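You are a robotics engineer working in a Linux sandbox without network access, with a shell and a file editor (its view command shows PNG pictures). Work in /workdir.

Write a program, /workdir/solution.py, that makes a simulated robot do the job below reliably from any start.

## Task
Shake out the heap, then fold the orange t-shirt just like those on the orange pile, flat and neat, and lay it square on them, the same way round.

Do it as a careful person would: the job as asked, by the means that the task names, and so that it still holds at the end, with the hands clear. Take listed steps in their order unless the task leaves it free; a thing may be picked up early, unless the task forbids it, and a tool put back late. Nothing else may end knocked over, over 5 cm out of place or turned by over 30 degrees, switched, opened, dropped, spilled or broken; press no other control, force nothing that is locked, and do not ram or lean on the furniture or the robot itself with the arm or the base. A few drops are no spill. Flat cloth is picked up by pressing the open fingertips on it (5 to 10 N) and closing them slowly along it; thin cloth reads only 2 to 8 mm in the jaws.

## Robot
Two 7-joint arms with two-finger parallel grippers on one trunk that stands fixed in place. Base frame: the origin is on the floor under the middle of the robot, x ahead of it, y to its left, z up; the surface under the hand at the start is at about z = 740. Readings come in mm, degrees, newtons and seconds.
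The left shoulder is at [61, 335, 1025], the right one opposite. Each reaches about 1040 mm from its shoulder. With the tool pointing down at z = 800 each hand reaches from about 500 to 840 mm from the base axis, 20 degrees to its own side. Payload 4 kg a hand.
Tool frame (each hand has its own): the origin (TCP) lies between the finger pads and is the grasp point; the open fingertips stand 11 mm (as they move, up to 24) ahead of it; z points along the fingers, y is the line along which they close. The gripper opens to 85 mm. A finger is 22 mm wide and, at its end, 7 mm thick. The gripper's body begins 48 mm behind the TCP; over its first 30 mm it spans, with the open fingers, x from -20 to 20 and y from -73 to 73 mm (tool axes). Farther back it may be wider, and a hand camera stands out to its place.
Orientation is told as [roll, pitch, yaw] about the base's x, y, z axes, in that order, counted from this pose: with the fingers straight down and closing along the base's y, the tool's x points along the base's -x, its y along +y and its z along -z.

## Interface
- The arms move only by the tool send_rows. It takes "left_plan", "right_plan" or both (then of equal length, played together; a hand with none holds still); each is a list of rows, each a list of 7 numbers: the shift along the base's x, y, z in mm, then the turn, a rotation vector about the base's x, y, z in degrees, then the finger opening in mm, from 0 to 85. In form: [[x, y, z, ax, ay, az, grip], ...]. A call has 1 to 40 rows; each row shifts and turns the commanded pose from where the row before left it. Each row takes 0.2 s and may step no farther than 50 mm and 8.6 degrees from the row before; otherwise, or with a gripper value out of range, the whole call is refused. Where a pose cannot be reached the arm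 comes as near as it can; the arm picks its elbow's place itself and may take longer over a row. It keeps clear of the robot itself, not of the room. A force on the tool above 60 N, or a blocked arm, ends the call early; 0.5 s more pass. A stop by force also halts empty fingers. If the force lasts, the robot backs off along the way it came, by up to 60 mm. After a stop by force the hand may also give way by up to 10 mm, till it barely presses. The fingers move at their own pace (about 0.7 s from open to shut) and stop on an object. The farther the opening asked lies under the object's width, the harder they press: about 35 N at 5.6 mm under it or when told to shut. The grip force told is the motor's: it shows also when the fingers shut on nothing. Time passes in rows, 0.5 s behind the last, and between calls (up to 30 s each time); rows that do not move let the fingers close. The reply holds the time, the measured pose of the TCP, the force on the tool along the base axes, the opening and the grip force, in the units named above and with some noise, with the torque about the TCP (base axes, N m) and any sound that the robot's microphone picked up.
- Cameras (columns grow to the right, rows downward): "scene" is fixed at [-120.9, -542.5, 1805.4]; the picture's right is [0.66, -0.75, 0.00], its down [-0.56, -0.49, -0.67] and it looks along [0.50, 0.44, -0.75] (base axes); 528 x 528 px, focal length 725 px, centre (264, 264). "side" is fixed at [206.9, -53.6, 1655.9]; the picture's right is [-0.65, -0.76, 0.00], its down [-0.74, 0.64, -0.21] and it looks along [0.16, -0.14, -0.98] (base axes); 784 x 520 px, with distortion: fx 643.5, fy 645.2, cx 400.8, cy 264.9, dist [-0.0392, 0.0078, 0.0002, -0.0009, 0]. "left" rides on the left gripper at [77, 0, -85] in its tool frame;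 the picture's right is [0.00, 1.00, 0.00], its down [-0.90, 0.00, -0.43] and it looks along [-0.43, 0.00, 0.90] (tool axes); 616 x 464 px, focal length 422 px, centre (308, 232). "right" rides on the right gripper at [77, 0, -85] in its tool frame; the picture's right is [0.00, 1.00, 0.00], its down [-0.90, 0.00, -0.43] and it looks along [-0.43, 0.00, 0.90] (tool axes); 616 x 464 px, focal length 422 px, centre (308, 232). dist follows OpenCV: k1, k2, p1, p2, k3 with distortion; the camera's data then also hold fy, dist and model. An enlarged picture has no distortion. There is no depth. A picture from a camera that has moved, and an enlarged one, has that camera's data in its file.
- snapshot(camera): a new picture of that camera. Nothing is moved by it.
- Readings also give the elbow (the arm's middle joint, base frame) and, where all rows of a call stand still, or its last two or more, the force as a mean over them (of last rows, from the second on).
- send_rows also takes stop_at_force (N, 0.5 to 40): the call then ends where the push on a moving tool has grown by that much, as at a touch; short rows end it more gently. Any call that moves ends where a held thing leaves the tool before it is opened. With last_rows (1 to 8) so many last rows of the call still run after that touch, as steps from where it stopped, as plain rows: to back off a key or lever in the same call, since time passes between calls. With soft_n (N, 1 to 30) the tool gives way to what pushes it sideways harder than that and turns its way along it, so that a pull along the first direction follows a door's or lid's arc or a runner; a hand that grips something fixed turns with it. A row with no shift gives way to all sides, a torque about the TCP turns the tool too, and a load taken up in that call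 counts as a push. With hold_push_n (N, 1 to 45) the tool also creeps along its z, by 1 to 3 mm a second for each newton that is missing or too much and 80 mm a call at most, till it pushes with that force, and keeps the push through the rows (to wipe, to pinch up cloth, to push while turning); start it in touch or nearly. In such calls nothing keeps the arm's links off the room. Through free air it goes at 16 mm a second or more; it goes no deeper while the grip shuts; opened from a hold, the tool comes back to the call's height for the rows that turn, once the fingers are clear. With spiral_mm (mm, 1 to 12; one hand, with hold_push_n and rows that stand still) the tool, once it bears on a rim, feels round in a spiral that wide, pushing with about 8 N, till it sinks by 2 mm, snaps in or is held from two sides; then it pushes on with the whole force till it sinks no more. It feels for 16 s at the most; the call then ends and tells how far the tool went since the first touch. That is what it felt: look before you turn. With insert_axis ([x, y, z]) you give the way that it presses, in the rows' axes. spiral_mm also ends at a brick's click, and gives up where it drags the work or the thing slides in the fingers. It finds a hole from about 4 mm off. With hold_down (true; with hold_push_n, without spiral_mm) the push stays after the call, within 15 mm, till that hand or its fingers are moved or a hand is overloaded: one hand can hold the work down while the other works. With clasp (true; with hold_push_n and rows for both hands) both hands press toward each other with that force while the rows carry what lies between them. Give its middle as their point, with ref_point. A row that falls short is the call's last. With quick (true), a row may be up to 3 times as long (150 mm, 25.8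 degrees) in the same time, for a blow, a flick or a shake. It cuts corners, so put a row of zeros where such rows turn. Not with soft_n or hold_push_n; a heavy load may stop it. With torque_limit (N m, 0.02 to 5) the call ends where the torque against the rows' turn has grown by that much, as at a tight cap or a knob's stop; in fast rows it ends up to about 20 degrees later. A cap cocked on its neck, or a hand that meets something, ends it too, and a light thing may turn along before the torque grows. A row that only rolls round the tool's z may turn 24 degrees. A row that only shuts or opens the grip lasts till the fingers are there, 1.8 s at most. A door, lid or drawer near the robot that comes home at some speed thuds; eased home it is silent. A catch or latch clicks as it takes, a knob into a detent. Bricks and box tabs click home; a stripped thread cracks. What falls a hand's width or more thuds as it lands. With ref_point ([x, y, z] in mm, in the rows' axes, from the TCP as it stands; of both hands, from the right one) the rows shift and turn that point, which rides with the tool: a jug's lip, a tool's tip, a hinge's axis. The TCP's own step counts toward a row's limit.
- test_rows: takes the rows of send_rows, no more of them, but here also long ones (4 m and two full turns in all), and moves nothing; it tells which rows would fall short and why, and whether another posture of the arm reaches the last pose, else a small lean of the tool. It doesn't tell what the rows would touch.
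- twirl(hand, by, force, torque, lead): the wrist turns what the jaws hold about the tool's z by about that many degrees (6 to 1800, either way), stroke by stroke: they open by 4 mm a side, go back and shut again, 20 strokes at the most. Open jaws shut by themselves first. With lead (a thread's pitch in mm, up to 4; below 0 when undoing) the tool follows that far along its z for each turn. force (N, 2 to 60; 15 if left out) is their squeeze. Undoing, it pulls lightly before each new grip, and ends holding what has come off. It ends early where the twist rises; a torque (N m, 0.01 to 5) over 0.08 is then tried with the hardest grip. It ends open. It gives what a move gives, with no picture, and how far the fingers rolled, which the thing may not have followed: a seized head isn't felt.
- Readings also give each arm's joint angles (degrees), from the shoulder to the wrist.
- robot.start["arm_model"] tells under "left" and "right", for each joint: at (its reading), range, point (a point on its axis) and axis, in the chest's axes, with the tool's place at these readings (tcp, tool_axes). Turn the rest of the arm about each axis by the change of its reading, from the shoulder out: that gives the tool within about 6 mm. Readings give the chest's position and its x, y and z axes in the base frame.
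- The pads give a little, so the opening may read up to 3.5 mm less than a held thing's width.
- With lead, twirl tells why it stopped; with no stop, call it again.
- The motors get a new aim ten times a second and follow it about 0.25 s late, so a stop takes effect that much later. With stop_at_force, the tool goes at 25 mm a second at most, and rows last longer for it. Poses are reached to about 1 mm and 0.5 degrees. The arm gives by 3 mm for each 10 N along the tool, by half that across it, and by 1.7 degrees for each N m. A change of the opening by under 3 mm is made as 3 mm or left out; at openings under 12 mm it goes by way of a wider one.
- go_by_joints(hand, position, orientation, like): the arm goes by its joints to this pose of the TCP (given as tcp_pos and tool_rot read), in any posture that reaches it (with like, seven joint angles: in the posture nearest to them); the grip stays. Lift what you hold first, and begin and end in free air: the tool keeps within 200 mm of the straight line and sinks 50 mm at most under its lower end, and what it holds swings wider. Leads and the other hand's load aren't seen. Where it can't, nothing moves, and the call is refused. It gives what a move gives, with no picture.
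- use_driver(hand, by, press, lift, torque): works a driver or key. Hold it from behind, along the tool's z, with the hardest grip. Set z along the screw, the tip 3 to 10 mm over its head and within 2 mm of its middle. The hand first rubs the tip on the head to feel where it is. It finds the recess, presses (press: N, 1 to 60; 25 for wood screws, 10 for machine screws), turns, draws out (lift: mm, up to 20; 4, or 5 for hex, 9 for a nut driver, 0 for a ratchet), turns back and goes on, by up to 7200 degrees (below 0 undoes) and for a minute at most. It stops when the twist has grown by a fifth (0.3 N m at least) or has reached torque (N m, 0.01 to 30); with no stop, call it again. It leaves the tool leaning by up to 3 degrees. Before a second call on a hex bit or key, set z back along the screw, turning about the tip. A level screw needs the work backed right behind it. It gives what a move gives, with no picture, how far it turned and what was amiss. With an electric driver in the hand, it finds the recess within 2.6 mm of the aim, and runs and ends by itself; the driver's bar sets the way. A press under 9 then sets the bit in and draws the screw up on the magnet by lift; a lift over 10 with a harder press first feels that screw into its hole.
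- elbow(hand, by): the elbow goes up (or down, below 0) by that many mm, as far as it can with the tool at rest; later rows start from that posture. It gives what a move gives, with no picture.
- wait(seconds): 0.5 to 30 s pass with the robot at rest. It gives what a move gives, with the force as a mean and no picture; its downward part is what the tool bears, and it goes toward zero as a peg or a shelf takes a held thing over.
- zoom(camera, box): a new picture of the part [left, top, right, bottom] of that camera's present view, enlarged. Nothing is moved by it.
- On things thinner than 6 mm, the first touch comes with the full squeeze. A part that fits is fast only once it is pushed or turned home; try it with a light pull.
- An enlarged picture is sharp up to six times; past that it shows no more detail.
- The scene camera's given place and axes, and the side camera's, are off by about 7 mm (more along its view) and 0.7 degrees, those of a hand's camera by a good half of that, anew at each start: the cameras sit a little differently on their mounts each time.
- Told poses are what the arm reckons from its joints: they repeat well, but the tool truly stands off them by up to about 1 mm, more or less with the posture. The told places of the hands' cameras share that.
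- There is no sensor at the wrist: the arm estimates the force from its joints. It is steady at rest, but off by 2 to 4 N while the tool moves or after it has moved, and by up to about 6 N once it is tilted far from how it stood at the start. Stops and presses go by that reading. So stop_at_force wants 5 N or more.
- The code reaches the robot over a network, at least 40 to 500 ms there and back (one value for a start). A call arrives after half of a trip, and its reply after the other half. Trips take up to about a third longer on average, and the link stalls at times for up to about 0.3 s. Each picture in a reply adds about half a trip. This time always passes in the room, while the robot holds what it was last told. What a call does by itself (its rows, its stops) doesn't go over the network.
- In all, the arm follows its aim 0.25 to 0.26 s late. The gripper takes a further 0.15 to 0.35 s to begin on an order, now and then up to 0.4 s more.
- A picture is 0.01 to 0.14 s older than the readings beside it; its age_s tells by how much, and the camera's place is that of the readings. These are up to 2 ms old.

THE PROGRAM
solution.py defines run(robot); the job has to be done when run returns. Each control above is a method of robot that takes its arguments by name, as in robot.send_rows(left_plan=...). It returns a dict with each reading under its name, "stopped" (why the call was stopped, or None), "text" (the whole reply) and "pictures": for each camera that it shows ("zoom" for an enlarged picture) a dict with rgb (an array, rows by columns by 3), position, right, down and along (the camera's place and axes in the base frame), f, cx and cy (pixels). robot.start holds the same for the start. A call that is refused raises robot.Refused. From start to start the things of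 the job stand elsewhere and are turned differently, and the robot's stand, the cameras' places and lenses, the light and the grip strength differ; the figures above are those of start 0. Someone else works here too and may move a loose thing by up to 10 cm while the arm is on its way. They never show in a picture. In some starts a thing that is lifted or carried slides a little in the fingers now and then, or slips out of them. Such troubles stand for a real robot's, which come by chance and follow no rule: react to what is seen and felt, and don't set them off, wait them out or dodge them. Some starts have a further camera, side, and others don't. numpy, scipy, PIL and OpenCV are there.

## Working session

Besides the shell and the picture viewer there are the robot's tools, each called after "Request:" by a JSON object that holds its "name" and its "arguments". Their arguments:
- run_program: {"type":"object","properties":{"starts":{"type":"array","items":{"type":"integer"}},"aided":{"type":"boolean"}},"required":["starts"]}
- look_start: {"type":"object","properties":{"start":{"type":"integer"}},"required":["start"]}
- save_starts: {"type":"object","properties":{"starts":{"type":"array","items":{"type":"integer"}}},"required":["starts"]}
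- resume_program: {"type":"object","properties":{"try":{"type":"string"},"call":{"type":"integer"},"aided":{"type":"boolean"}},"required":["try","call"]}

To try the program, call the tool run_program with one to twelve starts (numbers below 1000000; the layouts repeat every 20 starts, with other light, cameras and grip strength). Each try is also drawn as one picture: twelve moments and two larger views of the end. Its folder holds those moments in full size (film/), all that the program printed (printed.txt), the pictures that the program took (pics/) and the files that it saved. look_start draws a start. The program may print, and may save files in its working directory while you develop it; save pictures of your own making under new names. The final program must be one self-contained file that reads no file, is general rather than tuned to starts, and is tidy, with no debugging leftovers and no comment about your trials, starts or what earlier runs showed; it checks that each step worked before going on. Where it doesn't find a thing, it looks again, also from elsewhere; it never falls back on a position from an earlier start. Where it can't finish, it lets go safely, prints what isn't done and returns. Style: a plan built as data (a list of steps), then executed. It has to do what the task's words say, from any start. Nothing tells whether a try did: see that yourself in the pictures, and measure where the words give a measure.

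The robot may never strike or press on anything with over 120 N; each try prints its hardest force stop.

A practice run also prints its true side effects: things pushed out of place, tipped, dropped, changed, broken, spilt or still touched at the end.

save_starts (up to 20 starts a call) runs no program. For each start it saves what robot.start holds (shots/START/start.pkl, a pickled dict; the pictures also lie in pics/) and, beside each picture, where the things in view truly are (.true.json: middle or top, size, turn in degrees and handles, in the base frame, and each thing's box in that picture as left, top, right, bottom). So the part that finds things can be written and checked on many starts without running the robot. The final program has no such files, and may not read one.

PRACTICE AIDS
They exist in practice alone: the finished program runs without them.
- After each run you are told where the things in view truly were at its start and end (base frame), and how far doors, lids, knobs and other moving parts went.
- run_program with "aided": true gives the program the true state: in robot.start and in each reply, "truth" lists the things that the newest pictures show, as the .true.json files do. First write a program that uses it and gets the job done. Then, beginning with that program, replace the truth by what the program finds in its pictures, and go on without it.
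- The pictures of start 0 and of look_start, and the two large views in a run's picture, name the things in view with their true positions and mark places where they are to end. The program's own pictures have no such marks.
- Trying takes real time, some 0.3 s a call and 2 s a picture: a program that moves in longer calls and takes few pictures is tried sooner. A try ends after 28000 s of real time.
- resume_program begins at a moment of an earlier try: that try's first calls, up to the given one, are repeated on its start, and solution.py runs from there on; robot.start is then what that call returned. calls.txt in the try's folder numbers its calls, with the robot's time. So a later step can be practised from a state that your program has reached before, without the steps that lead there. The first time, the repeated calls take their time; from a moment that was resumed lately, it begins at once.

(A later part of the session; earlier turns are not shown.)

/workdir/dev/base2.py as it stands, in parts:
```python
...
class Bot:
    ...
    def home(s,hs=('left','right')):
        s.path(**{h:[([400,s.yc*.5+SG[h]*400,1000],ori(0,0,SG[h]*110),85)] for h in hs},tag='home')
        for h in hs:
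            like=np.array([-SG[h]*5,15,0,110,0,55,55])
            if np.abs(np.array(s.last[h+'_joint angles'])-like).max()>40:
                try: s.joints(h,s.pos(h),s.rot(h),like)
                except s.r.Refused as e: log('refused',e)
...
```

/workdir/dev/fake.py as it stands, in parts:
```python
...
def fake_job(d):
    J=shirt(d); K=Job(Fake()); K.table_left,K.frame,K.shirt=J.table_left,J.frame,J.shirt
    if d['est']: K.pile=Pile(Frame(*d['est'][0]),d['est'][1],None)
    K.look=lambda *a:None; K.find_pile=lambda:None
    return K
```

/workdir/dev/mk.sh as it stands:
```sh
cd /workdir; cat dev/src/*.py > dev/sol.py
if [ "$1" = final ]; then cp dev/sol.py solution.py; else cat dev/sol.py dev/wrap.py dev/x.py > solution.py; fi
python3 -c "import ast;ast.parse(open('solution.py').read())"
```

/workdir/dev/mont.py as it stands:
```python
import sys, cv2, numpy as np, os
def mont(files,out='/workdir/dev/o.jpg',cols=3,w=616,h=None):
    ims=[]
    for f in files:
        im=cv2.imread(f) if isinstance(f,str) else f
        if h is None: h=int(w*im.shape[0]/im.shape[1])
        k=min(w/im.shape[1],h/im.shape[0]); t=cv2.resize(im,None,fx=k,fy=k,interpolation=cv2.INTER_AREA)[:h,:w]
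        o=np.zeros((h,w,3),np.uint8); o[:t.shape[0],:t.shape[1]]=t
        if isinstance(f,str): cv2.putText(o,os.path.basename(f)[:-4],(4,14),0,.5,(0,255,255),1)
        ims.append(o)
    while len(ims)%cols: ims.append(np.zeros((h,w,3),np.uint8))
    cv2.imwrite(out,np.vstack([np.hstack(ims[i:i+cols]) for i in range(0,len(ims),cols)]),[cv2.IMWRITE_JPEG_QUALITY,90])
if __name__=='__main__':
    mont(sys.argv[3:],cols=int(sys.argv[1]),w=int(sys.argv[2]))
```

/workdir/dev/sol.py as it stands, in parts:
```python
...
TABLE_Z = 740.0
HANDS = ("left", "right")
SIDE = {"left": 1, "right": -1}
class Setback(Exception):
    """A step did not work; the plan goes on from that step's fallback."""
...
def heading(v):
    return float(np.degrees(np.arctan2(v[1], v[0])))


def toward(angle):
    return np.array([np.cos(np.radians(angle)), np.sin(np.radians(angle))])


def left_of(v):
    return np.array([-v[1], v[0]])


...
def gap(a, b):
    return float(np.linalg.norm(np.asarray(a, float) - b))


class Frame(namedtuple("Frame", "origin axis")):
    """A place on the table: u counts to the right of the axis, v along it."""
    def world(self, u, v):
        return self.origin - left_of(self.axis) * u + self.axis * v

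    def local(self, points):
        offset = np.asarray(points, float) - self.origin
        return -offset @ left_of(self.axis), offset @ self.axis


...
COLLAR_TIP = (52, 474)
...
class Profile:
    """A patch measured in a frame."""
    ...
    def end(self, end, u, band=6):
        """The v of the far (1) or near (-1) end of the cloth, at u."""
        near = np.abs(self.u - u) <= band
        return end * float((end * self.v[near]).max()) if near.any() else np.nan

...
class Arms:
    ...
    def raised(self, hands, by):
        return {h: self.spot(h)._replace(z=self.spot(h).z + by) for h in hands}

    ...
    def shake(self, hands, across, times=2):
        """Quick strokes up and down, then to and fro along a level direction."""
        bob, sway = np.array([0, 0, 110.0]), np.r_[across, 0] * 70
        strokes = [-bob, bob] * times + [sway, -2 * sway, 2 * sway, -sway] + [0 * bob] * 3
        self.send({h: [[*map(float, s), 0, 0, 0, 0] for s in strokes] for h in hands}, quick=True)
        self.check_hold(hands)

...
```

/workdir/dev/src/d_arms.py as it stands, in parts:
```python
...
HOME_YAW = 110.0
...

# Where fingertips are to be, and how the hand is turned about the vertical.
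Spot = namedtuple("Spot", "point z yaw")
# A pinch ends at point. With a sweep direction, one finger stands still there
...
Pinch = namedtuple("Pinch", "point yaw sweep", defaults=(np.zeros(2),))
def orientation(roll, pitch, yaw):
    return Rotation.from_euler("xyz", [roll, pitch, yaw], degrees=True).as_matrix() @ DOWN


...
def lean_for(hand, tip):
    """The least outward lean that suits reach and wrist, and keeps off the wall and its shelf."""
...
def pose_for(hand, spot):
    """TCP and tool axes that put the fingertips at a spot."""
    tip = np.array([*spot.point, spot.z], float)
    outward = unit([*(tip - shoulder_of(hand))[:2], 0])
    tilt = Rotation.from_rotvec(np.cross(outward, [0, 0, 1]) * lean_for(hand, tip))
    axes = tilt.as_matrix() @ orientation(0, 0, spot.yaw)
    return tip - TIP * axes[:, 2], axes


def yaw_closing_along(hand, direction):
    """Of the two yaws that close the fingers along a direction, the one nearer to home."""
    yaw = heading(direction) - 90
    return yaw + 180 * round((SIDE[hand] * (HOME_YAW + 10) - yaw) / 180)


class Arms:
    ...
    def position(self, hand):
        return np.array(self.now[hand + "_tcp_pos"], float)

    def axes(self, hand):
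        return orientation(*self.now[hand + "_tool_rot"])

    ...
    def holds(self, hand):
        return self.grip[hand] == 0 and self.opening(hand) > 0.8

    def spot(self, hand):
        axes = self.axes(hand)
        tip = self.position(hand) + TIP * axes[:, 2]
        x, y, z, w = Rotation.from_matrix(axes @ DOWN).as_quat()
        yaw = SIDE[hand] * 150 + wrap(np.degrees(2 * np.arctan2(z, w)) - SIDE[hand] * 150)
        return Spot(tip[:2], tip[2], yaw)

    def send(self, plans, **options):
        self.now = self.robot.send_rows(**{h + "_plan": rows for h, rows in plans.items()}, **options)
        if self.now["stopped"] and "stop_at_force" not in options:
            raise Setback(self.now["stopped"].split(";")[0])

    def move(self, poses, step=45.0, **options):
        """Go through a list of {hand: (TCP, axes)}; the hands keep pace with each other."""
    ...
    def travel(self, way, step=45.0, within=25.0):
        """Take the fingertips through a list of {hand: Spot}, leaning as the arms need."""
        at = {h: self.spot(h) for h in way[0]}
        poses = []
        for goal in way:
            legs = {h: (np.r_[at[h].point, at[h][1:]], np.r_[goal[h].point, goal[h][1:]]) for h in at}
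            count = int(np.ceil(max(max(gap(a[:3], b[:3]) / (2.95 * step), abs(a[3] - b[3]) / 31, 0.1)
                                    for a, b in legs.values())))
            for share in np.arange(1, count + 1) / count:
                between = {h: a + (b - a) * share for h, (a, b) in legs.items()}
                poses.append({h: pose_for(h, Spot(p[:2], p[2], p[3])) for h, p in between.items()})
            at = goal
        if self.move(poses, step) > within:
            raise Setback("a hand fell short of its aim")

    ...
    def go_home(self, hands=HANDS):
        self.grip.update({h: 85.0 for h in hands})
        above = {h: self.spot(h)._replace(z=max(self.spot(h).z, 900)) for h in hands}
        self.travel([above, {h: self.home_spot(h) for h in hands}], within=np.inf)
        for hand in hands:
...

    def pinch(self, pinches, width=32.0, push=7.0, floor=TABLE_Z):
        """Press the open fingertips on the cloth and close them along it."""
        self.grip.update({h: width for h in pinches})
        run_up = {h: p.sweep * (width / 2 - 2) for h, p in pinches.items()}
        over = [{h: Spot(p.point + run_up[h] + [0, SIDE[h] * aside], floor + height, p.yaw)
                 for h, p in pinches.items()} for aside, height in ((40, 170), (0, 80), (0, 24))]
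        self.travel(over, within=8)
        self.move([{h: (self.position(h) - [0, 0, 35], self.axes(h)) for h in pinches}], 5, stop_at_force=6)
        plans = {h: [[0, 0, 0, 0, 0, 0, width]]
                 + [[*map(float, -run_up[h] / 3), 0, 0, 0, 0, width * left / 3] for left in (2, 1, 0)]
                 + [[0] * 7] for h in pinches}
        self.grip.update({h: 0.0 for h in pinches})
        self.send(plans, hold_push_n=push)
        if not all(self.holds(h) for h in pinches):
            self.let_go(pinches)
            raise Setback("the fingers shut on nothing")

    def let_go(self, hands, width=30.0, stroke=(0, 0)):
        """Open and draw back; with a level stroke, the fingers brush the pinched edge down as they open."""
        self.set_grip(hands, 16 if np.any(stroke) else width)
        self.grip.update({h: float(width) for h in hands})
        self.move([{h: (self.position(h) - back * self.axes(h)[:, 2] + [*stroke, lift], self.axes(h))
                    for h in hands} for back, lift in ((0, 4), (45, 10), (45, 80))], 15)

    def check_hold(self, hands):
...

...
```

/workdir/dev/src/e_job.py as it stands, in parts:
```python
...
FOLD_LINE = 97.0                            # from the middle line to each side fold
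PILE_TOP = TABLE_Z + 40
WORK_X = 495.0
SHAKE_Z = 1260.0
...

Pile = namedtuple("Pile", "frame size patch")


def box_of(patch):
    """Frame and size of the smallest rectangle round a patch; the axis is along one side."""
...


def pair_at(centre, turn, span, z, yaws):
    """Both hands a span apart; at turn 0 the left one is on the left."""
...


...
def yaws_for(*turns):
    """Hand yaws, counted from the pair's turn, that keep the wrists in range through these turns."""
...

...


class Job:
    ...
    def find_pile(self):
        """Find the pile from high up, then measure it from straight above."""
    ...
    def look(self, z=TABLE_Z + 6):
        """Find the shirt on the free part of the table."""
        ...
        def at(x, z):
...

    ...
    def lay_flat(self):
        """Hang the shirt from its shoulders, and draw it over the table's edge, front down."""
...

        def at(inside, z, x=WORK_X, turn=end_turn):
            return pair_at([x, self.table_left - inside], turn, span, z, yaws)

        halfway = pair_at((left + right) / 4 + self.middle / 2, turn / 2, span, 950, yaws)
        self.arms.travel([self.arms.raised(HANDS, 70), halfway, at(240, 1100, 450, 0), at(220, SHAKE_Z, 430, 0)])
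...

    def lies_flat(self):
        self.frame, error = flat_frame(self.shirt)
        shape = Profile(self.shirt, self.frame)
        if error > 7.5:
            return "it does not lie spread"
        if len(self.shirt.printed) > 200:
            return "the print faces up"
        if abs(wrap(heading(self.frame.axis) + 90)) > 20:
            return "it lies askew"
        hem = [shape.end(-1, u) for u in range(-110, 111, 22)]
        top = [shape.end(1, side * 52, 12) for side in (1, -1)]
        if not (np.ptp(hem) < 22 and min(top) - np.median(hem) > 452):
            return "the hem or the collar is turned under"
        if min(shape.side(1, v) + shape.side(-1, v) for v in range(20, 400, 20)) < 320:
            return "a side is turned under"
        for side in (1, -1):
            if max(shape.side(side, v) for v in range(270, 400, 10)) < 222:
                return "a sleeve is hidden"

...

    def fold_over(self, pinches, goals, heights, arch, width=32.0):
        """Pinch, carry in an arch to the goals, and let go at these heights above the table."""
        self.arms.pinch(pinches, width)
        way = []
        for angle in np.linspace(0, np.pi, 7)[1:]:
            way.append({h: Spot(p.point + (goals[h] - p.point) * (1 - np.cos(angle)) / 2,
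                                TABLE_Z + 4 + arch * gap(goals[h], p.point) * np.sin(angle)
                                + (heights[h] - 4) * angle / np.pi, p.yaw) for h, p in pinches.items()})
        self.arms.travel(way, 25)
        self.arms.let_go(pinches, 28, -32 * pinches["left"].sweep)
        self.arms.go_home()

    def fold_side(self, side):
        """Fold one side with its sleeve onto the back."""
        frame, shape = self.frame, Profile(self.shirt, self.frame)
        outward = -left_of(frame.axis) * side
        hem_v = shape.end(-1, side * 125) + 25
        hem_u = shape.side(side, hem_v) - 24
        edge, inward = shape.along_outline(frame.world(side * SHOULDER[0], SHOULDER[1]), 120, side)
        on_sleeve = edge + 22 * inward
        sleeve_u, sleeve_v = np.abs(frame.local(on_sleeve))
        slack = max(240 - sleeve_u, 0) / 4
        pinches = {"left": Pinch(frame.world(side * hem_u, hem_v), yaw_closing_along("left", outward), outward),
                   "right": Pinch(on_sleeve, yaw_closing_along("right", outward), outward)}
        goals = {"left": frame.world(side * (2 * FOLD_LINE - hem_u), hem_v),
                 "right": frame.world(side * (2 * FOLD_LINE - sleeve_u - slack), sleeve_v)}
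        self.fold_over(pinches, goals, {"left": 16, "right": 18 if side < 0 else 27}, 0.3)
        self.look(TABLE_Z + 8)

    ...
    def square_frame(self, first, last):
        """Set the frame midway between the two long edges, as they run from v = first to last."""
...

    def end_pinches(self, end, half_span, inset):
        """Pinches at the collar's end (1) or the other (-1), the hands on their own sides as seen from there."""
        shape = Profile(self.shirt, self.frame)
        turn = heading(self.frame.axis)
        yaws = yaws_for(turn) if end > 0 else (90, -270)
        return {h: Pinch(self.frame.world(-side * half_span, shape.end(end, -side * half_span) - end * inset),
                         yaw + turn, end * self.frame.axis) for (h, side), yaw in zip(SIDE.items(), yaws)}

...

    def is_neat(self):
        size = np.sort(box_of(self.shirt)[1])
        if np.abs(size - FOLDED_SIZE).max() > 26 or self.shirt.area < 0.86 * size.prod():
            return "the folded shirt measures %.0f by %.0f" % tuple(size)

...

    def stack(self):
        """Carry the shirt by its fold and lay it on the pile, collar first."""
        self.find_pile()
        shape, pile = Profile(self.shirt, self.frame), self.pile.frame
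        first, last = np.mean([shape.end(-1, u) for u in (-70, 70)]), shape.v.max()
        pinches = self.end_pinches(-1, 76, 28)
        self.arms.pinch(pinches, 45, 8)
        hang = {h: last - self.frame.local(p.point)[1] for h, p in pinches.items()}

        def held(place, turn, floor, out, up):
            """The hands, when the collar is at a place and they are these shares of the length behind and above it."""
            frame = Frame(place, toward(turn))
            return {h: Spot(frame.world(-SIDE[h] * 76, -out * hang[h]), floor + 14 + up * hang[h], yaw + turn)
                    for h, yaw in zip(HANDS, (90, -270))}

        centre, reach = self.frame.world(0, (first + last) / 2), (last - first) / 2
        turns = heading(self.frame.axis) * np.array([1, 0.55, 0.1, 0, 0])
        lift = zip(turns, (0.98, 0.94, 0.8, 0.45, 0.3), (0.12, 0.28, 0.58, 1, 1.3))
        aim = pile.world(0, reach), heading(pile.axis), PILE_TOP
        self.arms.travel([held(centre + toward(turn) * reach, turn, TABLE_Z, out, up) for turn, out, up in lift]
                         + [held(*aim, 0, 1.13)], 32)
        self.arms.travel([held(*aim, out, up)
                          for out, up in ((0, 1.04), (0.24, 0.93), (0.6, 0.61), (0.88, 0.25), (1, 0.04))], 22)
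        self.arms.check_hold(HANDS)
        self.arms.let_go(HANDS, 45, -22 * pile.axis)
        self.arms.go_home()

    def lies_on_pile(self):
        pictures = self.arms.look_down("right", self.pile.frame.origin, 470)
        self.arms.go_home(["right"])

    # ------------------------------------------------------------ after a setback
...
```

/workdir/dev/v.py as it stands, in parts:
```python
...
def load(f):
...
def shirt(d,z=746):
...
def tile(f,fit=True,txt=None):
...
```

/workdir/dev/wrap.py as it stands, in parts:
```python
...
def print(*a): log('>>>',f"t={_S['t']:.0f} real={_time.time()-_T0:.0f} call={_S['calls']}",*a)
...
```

View /workdir/dev/o.jpg

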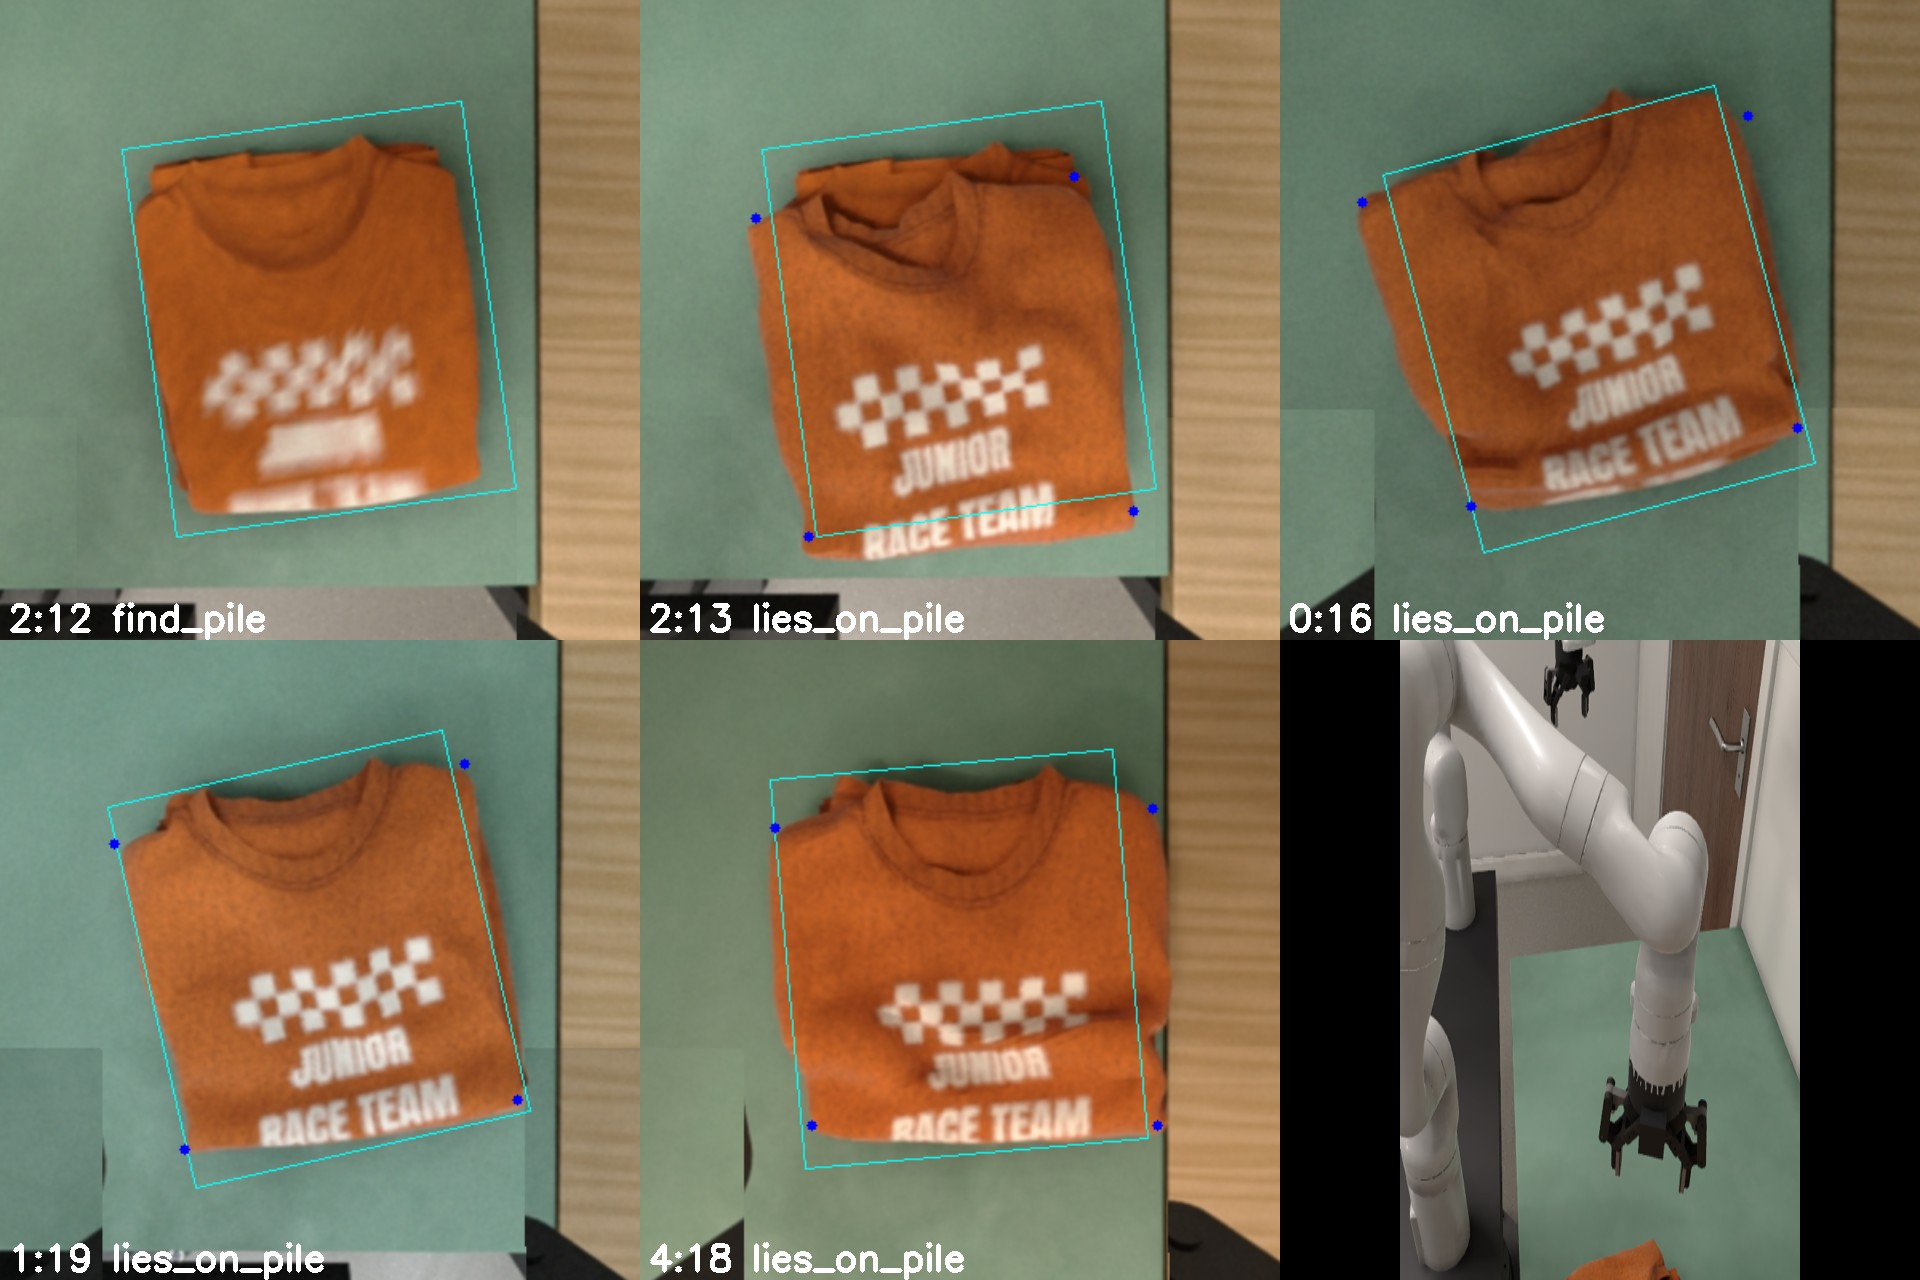

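```bash
cd /workdir; cat dev/e13.py dev/e12.py; python3 - <<'E'
p='dev/src/d_arms.py'
s=open(p).read()
s=s.replace('''# Where fingertips are to be, and how the hand is turned about the vertical.
Spot = namedtuple("Spot", "point z yaw")''','''# Where fingertips are to be, how the hand is turned about the vertical,
# and how far it leans aside to make room for the other arm.
Spot = namedtuple("Spot", "point z yaw aside", defaults=(0.0,))''')
s=s.replace('''    tilt = Rotation.from_rotvec(np.cross(outward, [0, 0, 1]) * lean_for(hand, tip))
''','''    tilt = (Rotation.from_rotvec(np.cross(outward, [0, 0, 1]) * lean_for(hand, tip))
            * Rotation.from_rotvec(-SIDE[hand] * outward * spot.aside, degrees=True))
''')
s=s.replace("Spot(p[:2], p[2], p[3])) for h, p in between.items()})","Spot(p[:2], *p[2:])) for h, p in between.items()})")
s=s.replace('''        plans = {h: [[0, 0, 0, 0, 0, 0, width]]
''','''        plans = {h: [[0, 0, 0, 0, 0, 0, width]] * 7
''')
open(p,'w').write(s)
p='dev/src/e_job.py'
s=open(p).read()
a=s.index("    def end_pinches("); b=s.index("    def is_neat(")
s=s[:a]+'''    def collar_pinches(self, inset):
        """Pinches on the two shoulders of the folded shirt, square to their slope."""
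        shape, turn = Profile(self.shirt, self.frame), heading(self.frame.axis)
        pinches = {}
        for (hand, side), yaw in zip(SIDE.items(), yaws_for(turn)):
            u, outward = -side * HOLD_APART / 2, turn + side * SPLAY
            pinches[hand] = Pinch(self.frame.world(u, shape.end(1, u) - inset), yaw + outward, toward(outward))
        return pinches

    def fold_in_half(self):
        """Fold the collar's end over onto the hem."""
        shape = self.square_frame(30, 420)
        hem = np.median([shape.end(-1, u) for u in range(-80, 81, 20)])
        top = np.mean([shape.end(1, side * COLLAR_TIP[0], 12) for side in (1, -1)])
        pinches = self.collar_pinches(32)
        goals = {}
        for hand, pinch in pinches.items():
            u, v = self.frame.local(pinch.point)
            goals[hand] = Spot(self.frame.world(u, hem - OVERSHOOT + top - v), TABLE_Z + 30,
                               pinch.yaw - SIDE[hand] * SPLAY)
        self.fold_over(pinches, goals, -self.frame.axis, 0.21, 42)
        self.look(TABLE_Z + 15)
        self.frame = Frame(self.shirt.centre, -self.frame.axis)
        self.square_frame(-90, 70)

'''+s[b:]
a=s.index("    def fold_over("); b=s.index("    def fold_side(")
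s=s[:a]+'''    def fold_over(self, pinches, goals, onward, arch, width=32.0):
        """Pinch, carry in an arch to the goals, and brush the edge down, onward."""
        self.arms.pinch(pinches, width)

        def on_arch(pinch, goal, angle):
            done, rise = angle / np.pi, arch * gap(goal.point, pinch.point) * np.sin(angle)
            return Spot(pinch.point + (goal.point - pinch.point) * (1 - np.cos(angle)) / 2,
                        np.interp(done, [0, 1], [TABLE_Z + 4, goal.z]) + rise,
                        np.interp(done, [0, 1], [pinch.yaw, goal.yaw]))

        self.arms.travel([{h: on_arch(pinches[h], goals[h], angle) for h in HANDS}
                          for angle in np.linspace(0, np.pi, 7)[1:]], 25)
        self.arms.check_hold(HANDS)
        self.arms.let_go(HANDS, 28, 32 * onward)
        self.arms.go_home()

'''+s[b:]
s=s.replace('''        goals = {"left": frame.world(side * (2 * FOLD_LINE - hem_u), hem_v),
                 "right": frame.world(side * (2 * FOLD_LINE - sleeve_u - slack), sleeve_v)}
        self.fold_over(pinches, goals, {"left": 16, "right": 18 if side < 0 else 27}, 0.3)
''','''        goals = {"left": Spot(frame.world(side * (2 * FOLD_LINE - hem_u), hem_v),
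                              TABLE_Z + 16, pinches["left"].yaw),
                 "right": Spot(frame.world(side * (2 * FOLD_LINE - sleeve_u - slack), sleeve_v),
                               TABLE_Z + (18 if side < 0 else 27), pinches["right"].yaw)}
        self.fold_over(pinches, goals, -outward, 0.3)
''')
a=s.index("    def stack("); b=s.index("    def lies_on_pile(")
s=s[:a]+'''    def stack(self):
        """Carry the shirt by its open end, so that nothing can unfold, and lay it on the pile, fold first."""
        self.find_pile()
        shape, pile = Profile(self.shirt, self.frame), self.pile.frame
        fold = np.mean([shape.end(-1, u) for u in (-70, 0, 70)])
        half = (shape.v.max() - fold) / 2
        pinches = self.collar_pinches(36)
        self.arms.pinch(pinches, 54, 8)
        turn = heading(self.frame.axis)
        hang = {h: self.frame.local(p.point)[1] - fold for h, p in pinches.items()}

        def held(place, facing, floor, out, up, aside=0):
            """The hands, when the fold is at a place and they are these shares of the length before and above it."""
            frame = Frame(place, toward(facing))
            return {h: Spot(frame.world(-SIDE[h] * HOLD_APART / 2, out * hang[h]), floor + 14 + up * hang[h],
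                            p.yaw + facing - turn, aside * (h == "left")) for h, p in pinches.items()}

        here, facing = self.frame.world(0, fold), heading(pile.axis)
        landing, final = pile.world(0, -half - 18), pile.world(0, -half)
        self.arms.travel([held(here, turn, TABLE_Z, out, up) for out, up in ((0.96, 0.2), (0.7, 0.7))]
                         + [held(here + [0, 70], turn * 0.7, TABLE_Z, 0, 1.15),
                            held(self.middle - [60, 0], facing, PILE_TOP, 0, 1.15),
                            held(landing, facing, PILE_TOP, 0, 1.15, 22)], 32)
        self.arms.travel([held(landing, facing, PILE_TOP, out, up, 22 * up)
                          for out, up in ((0, 1.02), (0.26, 0.93), (0.62, 0.66), (0.9, 0.3), (1, 0.1))]
                         + [held(final, facing, PILE_TOP, 1, 0.04)], 22)
        self.arms.check_hold(HANDS)
        self.arms.let_go(HANDS, 45, 22 * pile.axis)
        self.arms.go_home()

'''+s[b:]
s=s.replace('''
Pile = namedtuple(''','''HOLD_APART = 160.0                          # between the hands on the folded shirt
SPLAY = 18.0                                # the slope of the shoulders
OVERSHOOT = 36.0                            # the collar is carried this far past the hem

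Pile = namedtuple(''')
s=s.replace('''        def at(inside, z, x=WORK_X, turn=end_turn):
            return pair_at([x, self.table_left - inside], turn, span, z, yaws)
''','''        def at(inside, z, x=WORK_X, turn=end_turn):
            pair = pair_at([x, self.table_left - inside], turn, span, z, yaws)
            return {**pair, "right": pair["right"]._replace(aside=20 * (turn == 90 and inside > 0 and 800 < z < 1100))}
''')
s=s.replace("for v in range(270, 400, 10)) < 222:","for v in range(270, 400, 10)) < 195:")
open(p,'w').write(s)
E
cat > dev/x.py <<'E'
def side_views(J):
    A=J.arms; F=J.pile.frame
    for k,(hand,d,yaw) in enumerate((('left',(0,1),90),)):
        # camera low at the left side, looking toward -y
        ax=Rotation.from_euler('x',-50,degrees=True).as_matrix()@orientation(0,0,270)
        pos=np.r_[F.origin+[0,330],900]
        A.travel([{hand:Spot(pos[:2]+[0,60],950,200)}],within=np.inf)
        A.move([{hand:(pos,ax)}])
        p=A.robot.snapshot(camera=hand)['pictures'][hand]; cv2.imwrite(f'side{_S["n"]}.png',p['rgb'][:,:,::-1])
    A.go_home(['left'])
def resume(R,yl,stage):
    J=Job(R); J.table_left=yl; J.arms.go_home(); J.find_pile(); J.look(TABLE_Z+8)
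    if stage=='strip':
        F,size=box_of(J.shirt); ax=F.axis if size[1]>size[0] else left_of(F.axis); ax=ax*-np.sign(ax[1])
        J.frame=Frame(F.origin-ax*max(size)/2,ax)
    return J
def _run(R):
    J=resume(R,200.,'strip')
    J.fold_in_half(); print(J.is_neat())
    J.stack(); J.lies_on_pile(); side_views(J)
E
bash dev/mk.sh; cat > dev/t.py <<'E'
exec(open('/workdir/dev/fake.py').read())
def P(s,n,r='026'): return fake_job(load(glob.glob(f'runs/{r}_start{s}/L{n:02d}*')[0]))
K=P(2,7); K.lay_flat()
K=P(2,8); print(K.lies_flat()); K.fold_side(-1)
K=P(2,10); K.fold_in_half()
K=P(2,11); K.frame=Frame(K.shirt.centre,Y); K.stack()
print(pose_for('right',Spot(np.array([631,0]),950,-180,20))[1][:,2],pose_for('left',Spot(np.array([250,-490]),1000,110,22))[1][:,2])
print((Rotation.from_euler('x',-50,degrees=True).as_matrix()@orientation(0,0,270))@[-.43,0,.9])
E
python3 dev/t.py
```

```text
def run(robot):
    b=Bot4(robot); b.yc=yc=0
    tg=dict(left=(A([383.,78]),-X,90),right=(A([392.,-84]),-X,-270))
    b.nip(tg,w=45,push=8)
    b.off=dict(left=90,right=-270); D=162
    c,f,e=PC,PF,PE; R=208
    b.carry([b.pair([400,0],0,D,840),b.pair([470,0],0,D,950),b.pair([520,-30],0,D,1050)],step=30,tag='place lift')
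    b.snap('scene','held')
    s1=-95; s0=s1+R+5
    b.carry([b.pair(c+e*s0,f,D,1050)],step=30,tag='place over')
    b.snap('scene','over')
    b.carry([b.pair(c+e*(s0-(R+5)*u),f,D,792+R*v) for u,v in((0.02,1.1),(.25,.95),(.6,.62),(.88,.25),(1,0.02))],step=20,tag='place lay')
    b.snap('scene','down')
    letgo(b,tg,45); pileview(b,c)
def run(robot):
    b=Bot4(robot); b.yc=yc=0
    tg=dict(left=(A([560.,-197]),-Y,180),right=(A([402.,-205]),-Y,0))
    b.nip(tg)
    b.off=dict(left=270,right=90); D=160
    b.carry([b.pair([481,-170],-90,D,850),b.pair([481,-30],-90,D,1060),b.pair([481,50],-90,D,1270)],step=35,tag='place lift')
    b.snap('scene','held'); b.snap('side','held'); log('TRUTH',b.truth)
    b.wait(2); b.snap('scene','held')
None
[-0.2  0.3 -0.9] [-0.2 -0.6 -0.8]
[-0.  -1.  -0.2]
```

```bash
cd /workdir; python3 - <<'E'
p='dev/src/e_job.py'
s=open(p).read()
a=s.index("        def at(inside, z, x=WORK_X"); b=s.index("    def lies_flat(")
s=s[:a]+'''        def at(inside, z, aside=0, x=WORK_X, turn=end_turn):
            pair = pair_at([x, self.table_left - inside], turn, span, z, yaws)
            return {**pair, "right": pair["right"]._replace(aside=aside * (turn > 0))}

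        halfway = pair_at((left + right) / 4 + self.middle / 2, turn / 2, span, 950, yaws)
        self.arms.travel([self.arms.raised(HANDS, 70), halfway,
                          at(240, 1100, x=450, turn=0), at(220, SHAKE_Z, x=430, turn=0)])
        self.arms.shake(HANDS, X)
        self.arms.travel([at(110, 1220, x=430, turn=end_turn * 0.6), at(20, 1215, x=450)]
                         + [at(*stage) for stage in LAY_WAY], 48)
        self.arms.check_hold(HANDS)
        self.arms.let_go(HANDS, 28)
        self.arms.go_home()
        self.look()

'''+s[b:]
s=s.replace('''
Pile = namedtuple(''','''# The hands' way over the table's edge: how far inside it, how high, and how far the far hand leans aside.
LAY_WAY = [(-45, 1190), (-45, 1105), (60, 1070), (250, 905, 22), (400, 830, 12), (470, 805), (468, 753), (490, 750)]

Pile = namedtuple(''')
open(p,'w').write(s)
E
bash dev/mk.sh; python3 dev/t.py
```

```text
None
[-0.2  0.3 -0.9] [-0.2 -0.6 -0.8]
[-0.  -1.  -0.2]
```

Request:
{"name": "resume_program", "arguments": {"try": "026_start2", "call": 149, "aided": true}}

```text
start 2: the program ran to its end; ended at 408 s after 23 calls; force stops 0; side effects: none; picture: runs/027_start2/film.png
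truly, at the start (base frame, mm): orange t-shirt middle [436.0, -118.0, 775.0], its own corners (two of the hem, then the upper outer ends) [[355.0, -113.0, 742.0], [431.0, -95.0, 741.0], [453.0, -216.0, 741.0], [375.0, -45.0, 743.0]], the middle of its top edge [527.0, -171.0, 741.0], 17% lying open; folded orange t-shirt middle [376.0, -553.0, 771.0], turned -82.0 degrees; folded orange t-shirt middle [388.0, -542.0, 750.0], turned -85.0 degrees
truly, at the end (base frame, mm): orange t-shirt middle [499.0, -125.0, 748.0], its own corners (two of the hem, then the upper outer ends) [[476.0, 119.0, 753.0], [525.0, 109.0, 755.0], [448.0, -235.0, 758.0], [529.0, -210.0, 767.0]], the middle of its top edge [498.0, -340.0, 742.0], 51% lying open; folded orange t-shirt middle [376.0, -553.0, 771.0], turned -82.0 degrees; folded orange t-shirt middle [388.0, -542.0, 750.0], turned -85.0 degrees
y", line 500, in pinch
    raise Setback("the fingers shut on nothing")
<run_path>.Setback: the fingers shut on nothing

t 407.5
```

```bash
cd /workdir; grep "^#" runs/027_start2/log.txt | tail -8 | cut -c1-330; grep -h "pinch<fold_over\|pinch<stack" runs/02[46]_start*/log.txt | grep -v "travel<" | grep -o "w[0-9]*\.[0-9] " | sort | uniq -c | awk '$2+0<12' | tr '\n' ' '
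```

```text
#14  look_down<look_down<look<resume t=388.1 r=668  | l [ 461  -60 1269] [   0   25 -180] F[1.4, -0.2, -1.0] w84.8 j[ 48  30 -22  31  35 106 -52] 
#16  set_grip<look_down<look_down<look<resume t=390.1 r=669  | l [ 461  -60 1270] [   0   25 -180] F[1.9, -1.1, -0.6] w0.0 j[ 48  30 -22  31  35 106 -52] 
#18  travel<look<resume t=393.3 r=671  | l [ 435  150 1043] [  0   0 130] F[0.7, -1.3, 0.1] w85.1 j[ -4  20 -41  88  13  77  12] 
#19  travel<pinch<fold_over<fold_in_half t=397.4 r=674  | l [ 587 -316  786] [  23    8 -159] F[1.0, -0.1, 1.0] w41.9 j[ 47  75 -18  30  20  53 -76] | r [ 420 -321  786] [  0   0 163] F[-1.5, 0.3, -1.1] w42.5 j[ -4  33  -7 122   9  26 -26] 
#20  pinch<fold_over<fold_in_half t=398.9 r=678  | l [ 588 -315  776] [  22    8 -159] F[1.0, -0.1, 1.1] w41.9 j[ 47  76 -18  30  20  53 -76] | r [ 421 -322  773] [  0   0 163] F[-1.3, 0.9, -0.6] w42.5 j[ -3  35  -6 122   9  23 -27] 
#21  pinch<fold_over<fold_in_half t=402.4 r=689  | l [ 584 -301  768] [  22    8 -159] F[0.1, -0.2, 2.9] w0.0 j[ 45  73 -17  38  21  48 -78] | r [ 427 -302  768] [  0   0 164] F[-1.2, -2.9, 11.1] w4.0 j[  0  36  -5 122   9  22 -29] 
#22  set_grip<let_go<pinch<fold_over<fold_in_half t=404.8 r=695  | l [ 584 -299  768] [  23    8 -159] F[0.8, 0.5, 3.8] w30.8 j[ 45  73 -17  38  21  47 -78] | r [ 427 -302  769] [  0   0 164] F[-1.4, -1.8, 0.9] w30.1 j[  0  36  -5 122   8  23 -29] 
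#23  let_go<pinch<fold_over<fold_in_half t=407.5 r=700  | l [ 572 -286  886] [  22    8 -159] F[1.3, -0.9, -0.6] w30.1 j[ 45  62 -18  39  18  56 -77] | r [ 425 -303  889] [  0   0 164] F[-1.2, -1.3, -0.3] w30.1 j[ -3  20  -9 115   4  45 -25] 
      1 w0.0        1 w1.6        1 w1.7        2 w1.9        3 w2.0        4 w2.3       10 w2.4        1 w2.5        7 w2.7        1 w2.8        1 w2.9        4 w29.9        7 w3.1        3 w3.2        4 w3.7        2 w31.5        5 w31.6        2 w31.7        5 w31.9       11 w32.0        9 w32.3        5 w32.4        2 w32.5        1 w32.6        3 w4.0        5 w4.1        2 w4.3        3 w4.4        1 w4.7        1 w4.8        4 w42.0        1 w42.2        3 w42.4        9 w42.5        1 w42.8        2 w44.8        2 w45.1        3 w45.2        3 w45.6        1 w5.2        1 w5.6        1 w6.3        3 w6.8        2 w7.1        1 w7.2  
```

```bash
cd /workdir; python3 - <<'E'
p='dev/src/d_arms.py'
s=open(p).read()
a=s.index("    def pinch("); b=s.index("    def let_go(")
s=s[:a]+'''    def pinch(self, pinches, width=32.0, push=7.0, floor=TABLE_Z, aside=0.0):
        """Press the open fingertips on the cloth and close them along it."""
        self.grip.update({h: width for h in pinches})
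        run_up = {h: p.sweep * (width / 2 - 2) for h, p in pinches.items()}
        self.travel([{h: Spot(p.point + run_up[h] + [0, SIDE[h] * 40 * early], floor + height, p.yaw, aside * early)
                      for h, p in pinches.items()} for early, height in ((1, 150), (0.4, 70), (0, 26))], within=8)
        self.move([{h: (self.position(h) - [0, 0, 37], self.axes(h)) for h in pinches}], 5, stop_at_force=6)
        plans = {}
        for hand in pinches:
            follow = -np.r_[run_up[hand], abs(self.axes(hand)[2, 1]) * width / 2] / 3
            plans[hand] = ([[0, 0, 0, 0, 0, 0, width]] * 7
                           + [[*map(float, follow), 0, 0, 0, width * left / 3] for left in (2, 1, 0)] + [[0] * 7])
        self.grip.update({h: 0.0 for h in pinches})
        self.send(plans, hold_push_n=push)
        if not all(self.holds(h) for h in pinches):
            self.let_go(pinches)
            raise Setback("the fingers shut on nothing")

'''+s[b:]
open(p,'w').write(s)
p='dev/src/e_job.py'
s=open(p).read()
a=s.index("    def collar_pinches("); b=s.index("    def is_neat(")
s=s[:a]+'''    def collar_pinches(self, inset):
        """Pinches on the two shoulders of the folded shirt, square to their slope; the left hand takes the nearer."""
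        shape, pinches = Profile(self.shirt, self.frame), {}
        for hand in HANDS:
            side = SIDE[hand] * np.sign(self.frame.axis[1])
            u, outward = -side * HOLD_APART / 2, toward(heading(self.frame.axis) + side * SPLAY)
            pinches[hand] = Pinch(self.frame.world(u, shape.end(1, u) - inset),
                                  yaw_closing_along(hand, outward, 180), outward)
        return pinches

    def fold_in_half(self):
        """Fold the collar's end over onto the hem."""
        shape = self.square_frame(30, 420)
        hem = np.median([shape.end(-1, u) for u in range(-80, 81, 20)])
        top = np.mean([shape.end(1, side * COLLAR_TIP[0], 12) for side in (1, -1)])
        pinches = self.collar_pinches(32)
        goals = {}
        for hand, pinch in pinches.items():
            u, v = self.frame.local(pinch.point)
            goals[hand] = Spot(self.frame.world(u, hem - OVERSHOOT + top - v), TABLE_Z + 30,
                               pinch.yaw + 2 * SIDE[hand] * SPLAY)
        self.fold_over(pinches, goals, -self.frame.axis, 0.21, 42, 18)
        self.look(TABLE_Z + 15)
        self.frame = Frame(self.shirt.centre, -self.frame.axis)
        self.square_frame(-90, 70)

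'''+s[b:]
a=s.index("    def fold_over("); b=s.index("    def fold_side(")
s=s[:a]+'''    def fold_over(self, pinches, goals, onward, arch, width=32.0, aside=0.0):
        """Pinch, carry in an arch to the goals, and brush the edge down, onward."""
        self.arms.pinch(pinches, width, aside=aside)

        def on_arch(hand, angle):
            pinch, goal = pinches[hand], goals[hand]
            done, rise = angle / np.pi, arch * gap(goal.point, pinch.point) * np.sin(angle)
            return Spot(pinch.point + (goal.point - pinch.point) * (1 - np.cos(angle)) / 2,
                        np.interp(done, [0, 1], [TABLE_Z + 4, goal.z]) + rise,
                        np.interp(done, [0, 1], [pinch.yaw, goal.yaw]), aside * np.sin(angle) * (hand == "right"))

        self.arms.travel([{h: on_arch(h, angle) for h in HANDS} for angle in np.linspace(0, np.pi, 7)[1:]], 25)
        self.arms.check_hold(HANDS)
        self.arms.let_go(HANDS, 28, 32 * onward)
        self.arms.go_home()

'''+s[b:]
open(p,'w').write(s)
p='dev/src/d_arms.py'
s=open(p).read()
s=s.replace('''def yaw_closing_along(hand, direction):
    """Of the two yaws that close the fingers along a direction, the one nearer to home."""
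    yaw = heading(direction) - 90
    return yaw + 180 * round((SIDE[hand] * (HOME_YAW + 10) - yaw) / 180)''','''def yaw_closing_along(hand, direction, liked=HOME_YAW + 10):
    """Of the two yaws that close the fingers along a direction, the one nearer to the liked one."""
    yaw = heading(direction) - 90
    return yaw + 180 * round((SIDE[hand] * liked - yaw) / 180)''')
open(p,'w').write(s)
E
bash dev/mk.sh; cat >> dev/t.py <<'E'
print(K.collar_pinches(30)); K=P(2,10); print(K.collar_pinches(30))
E
python3 dev/t.py
```

```text
None
[-0.2  0.3 -0.9] [-0.2 -0.6 -0.8]
[-0.  -1.  -0.2]
{'left': Pinch(point=array([414.4, 151. ]), yaw=198.0, sweep=array([-0.3,  1. ])), 'right': Pinch(point=array([574.4, 137. ]), yaw=-198.0, sweep=array([0.3, 1. ]))}
{'left': Pinch(point=array([ 421.1, -304.1]), yaw=163.38286382124994, sweep=array([-0.3, -1. ])), 'right': Pinch(point=array([ 581.3, -308.9]), yaw=-160.61713617875006, sweep=array([ 0.3, -0.9]))}
```

Request:
{"name": "resume_program", "arguments": {"try": "026_start2", "call": 149, "aided": true}}

```text
start 2: the program ran to its end; ended at 454 s after 41 calls; force stops 0; side effects: club tee is still touched; picture: runs/028_start2/film.png
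truly, at the start (base frame, mm): orange t-shirt middle [436.0, -118.0, 775.0], its own corners (two of the hem, then the upper outer ends) [[355.0, -113.0, 742.0], [431.0, -95.0, 741.0], [453.0, -216.0, 741.0], [375.0, -45.0, 743.0]], the middle of its top edge [527.0, -171.0, 741.0], 17% lying open; folded orange t-shirt middle [376.0, -553.0, 771.0], turned -82.0 degrees; folded orange t-shirt middle [388.0, -542.0, 750.0], turned -85.0 degrees
truly, at the end (base frame, mm): orange t-shirt middle [485.0, 24.0, 775.0], its own corners (two of the hem, then the upper outer ends) [[462.0, 114.0, 824.0], [483.0, 126.0, 764.0], [434.0, 45.0, 790.0], [495.0, 33.0, 747.0]], the middle of its top edge [477.0, 97.0, 859.0], 23% lying open; door lever middle [872.0, 361.0, 1021.0], turned to -0.0 degrees (shut 0.0, open 40.0)
truly, parts that move: door lever turns from 0 (shut) to 40 (open) degrees: -0 at the start, -0 to -0 on the way, -0 at the end
 line 452, in travel
    raise Setback("a hand fell short of its aim")
<run_path>.Setback: a hand fell short of its aim

t 454.1
```

```bash
cd /workdir; grep "^#\|>>>\|TRUTH\|Error" runs/028_start2/log.txt | tail -n +14 | grep -v "look_down<\|travel<look<" | cut -c1-370
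```

```text
TRUTH 3 resume call=17 {'centre': [498.0, -126.0, 748.0], 'own_corners': [[477.0, 123.0, 753.0], [524.0, 112.0, 755.0], [451.0, -236.0, 758.0], [529.0, -213.0, 768.0]], 'neck': [496.0, -345.0, 742.0], 'lies_open': 0.52, 'top_z': 773.0, 'corners': [[400.0, 135.0, 745.0], [419.0, -333.0, 750.0], [589.0, -333.0, 751.0], [590.0, 125.0, 742.0]]}
#19  travel<pinch<fold_over<fold_in_half t=399.4 r=19  | l [ 420 -320  787] [  6   6 163] F[1.0, 0.1, 0.2] w41.9 j[ 56  71 -19  34  19  69 -50] | r [ 593 -322  788] [   0    0 -160] F[-1.1, 1.7, -1.3] w42.5 j[ 0 46 -1 87  2 46 18] 
#20  pinch<fold_over<fold_in_half t=401.3 r=24  | l [ 420 -320  769] [  6   6 163] F[0.6, -0.8, 1.9] w41.9 j[ 56  72 -21  35  21  67 -51] | r [ 593 -322  768] [   0    0 -160] F[0.0, -0.8, 0.4] w42.5 j[ 0 48 -1 88  2 44 17] 
#21  pinch<fold_over<fold_in_half t=404.2 r=34  | l [ 426 -305  769] [  6   6 163] F[0.1, -2.3, 7.9] w2.3 j[ 54  70 -21  41  21  63 -51] | r [ 588 -305  768] [   0    1 -160] F[-0.1, -3.1, 7.6] w3.2 j[ 2 48 -1 89  2 42 16] 
#22  travel<fold_over<fold_in_half t=410.8 r=60  | l [416 121 784] [   0    0 -161] F[2.0, -0.5, 1.0] w2.3 j[ 21  38 -14 111  15  33 -64] | r [575 127 787] [  0   0 163] F[-1.3, 1.6, 1.2] w3.2 j[ 44  67   7  40  -8  73 -55] 
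#23  set_grip<let_go<fold_over<fold_in_half t=412.1 r=64  | l [416 122 784] [   0    0 -161] F[1.9, -0.2, 0.4] w16.4 j[ 21  38 -14 111  15  33 -64] | r [575 127 787] [  0   0 163] F[-1.1, 1.9, 1.0] w16.0 j[ 44  67   7  40  -8  73 -55] 
#24  let_go<fold_over<fold_in_half t=415.3 r=72  | l [417 154 909] [   0    0 -161] F[0.9, -0.9, -0.5] w28.4 j[ 12  23 -18 107   9  52 -54] | r [574 158 911] [  0   0 163] F[-2.3, 0.5, -1.1] w28.1 j[ 43  74   9   2  -9 105 -60] 
#25  travel<go_home<fold_over<fold_in_half t=420.9 r=74  | l [ 400  499 1022] [  0   0 110] F[0.3, -1.4, -0.5] w85.1 j[-42  13 -19  98   4  71  92] | r [ 400 -499 1023] [   0    0 -110] F[-2.8, -1.3, -1.8] w85.1 j[-22  11   5  98  -1  70  97] 
TRUTH 4 fold_in_half call=30 {'centre': [491.0, 33.0, 753.0], 'own_corners': [[476.0, 137.0, 752.0], [524.0, 127.0, 748.0], [436.0, 59.0, 762.0], [507.0, 27.0, 745.0]], 'neck': [479.0, 163.0, 753.0], 'lies_open': 0.27, 'top_z': 778.0, 'corners': [[397.0, 148.0, 742.0], [390.0, -71.0, 758.0], [598.0, -69.0, 765.0], [590.0, 141.0, 742.0]]}
>>> t=431 real=79 call=31 None
TRUTH 5 find_pile call=36 {'centre': [491.0, 33.0, 753.0], 'own_corners': [[476.0, 137.0, 752.0], [524.0, 127.0, 748.0], [436.0, 59.0, 762.0], [507.0, 27.0, 745.0]], 'neck': [479.0, 163.0, 753.0], 'lies_open': 0.27, 'top_z': 778.0, 'corners': [[397.0, 148.0, 742.0], [390.0, -71.0, 758.0], [598.0, -69.0, 765.0], [590.0, 141.0, 742.0]]}
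#37  travel<go_home<find_pile<stack t=441.3 r=83  | r [ 399 -499 1022] [   0    0 -110] F[-1.3, -0.1, 1.0] w85.1 j[-25  11   2  98   0  70  97] 
#38  travel<pinch<stack t=446.0 r=86  | l [404 142 788] [   0    0 -160] F[1.2, -1.4, -1.0] w54.4 j[ 14  37 -20 116  23  32 -70] | r [581 146 788] [ -1   1 164] F[-0.3, -0.2, -1.4] w54.4 j[ 47  70  18  34 -17  77 -53] 
#39  pinch<stack t=448.0 r=93  | l [405 141 769] [   0    0 -160] F[0.0, -0.5, 2.3] w54.4 j[ 15  39 -18 116  24  28 -71] | r [582 147 770] [  0   1 164] F[-1.4, 0.2, -0.6] w54.4 j[ 47  71  18  34 -17  75 -53] 
#40  pinch<stack t=451.4 r=107  | l [415 117 771] [   0    0 -160] F[0.4, 2.6, 17.6] w4.3 j[ 18  40 -18 112  23  31 -72] | r [576 126 772] [ -1   1 164] F[-1.1, 0.7, 10.7] w2.3 j[ 47  67  17  44 -17  69 -50] 
#41  travel<stack t=454.1 r=119  | l [413  79 868] [   0    0 -160] F[0.4, -1.1, -2.0] w4.3 j[  4  38 -48 103  34  55 -86] | r [573  74 877] [  1   0 164] F[-2.1, -1.3, -0.5] w2.3 j[ 44  57  18  47 -14  78 -48] ['left hand out of reach, approached as far as the arm can: row 5 (row 5: the arm would meet the other arm; short by 11.0 mm and 0.0 degrees)']
```

```bash
cd /workdir; python3 - <<'E'
import sys; sys.argv=['']
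exec(open('/workdir/dev/v.py').read().split("if __name__")[0])
T=[]
for f in sorted(glob.glob('runs/028_start2/L0[34]*')):
    t=tile(f,fit=False); T.append(cv2.resize(np.ascontiguousarray(t[170:470,20:580] if len(T)==0 else t[170:470,20:320]),None,fx=2,fy=2))
cv2.imwrite('dev/o.jpg',np.hstack(T))
E
```

```text
(no output)
```

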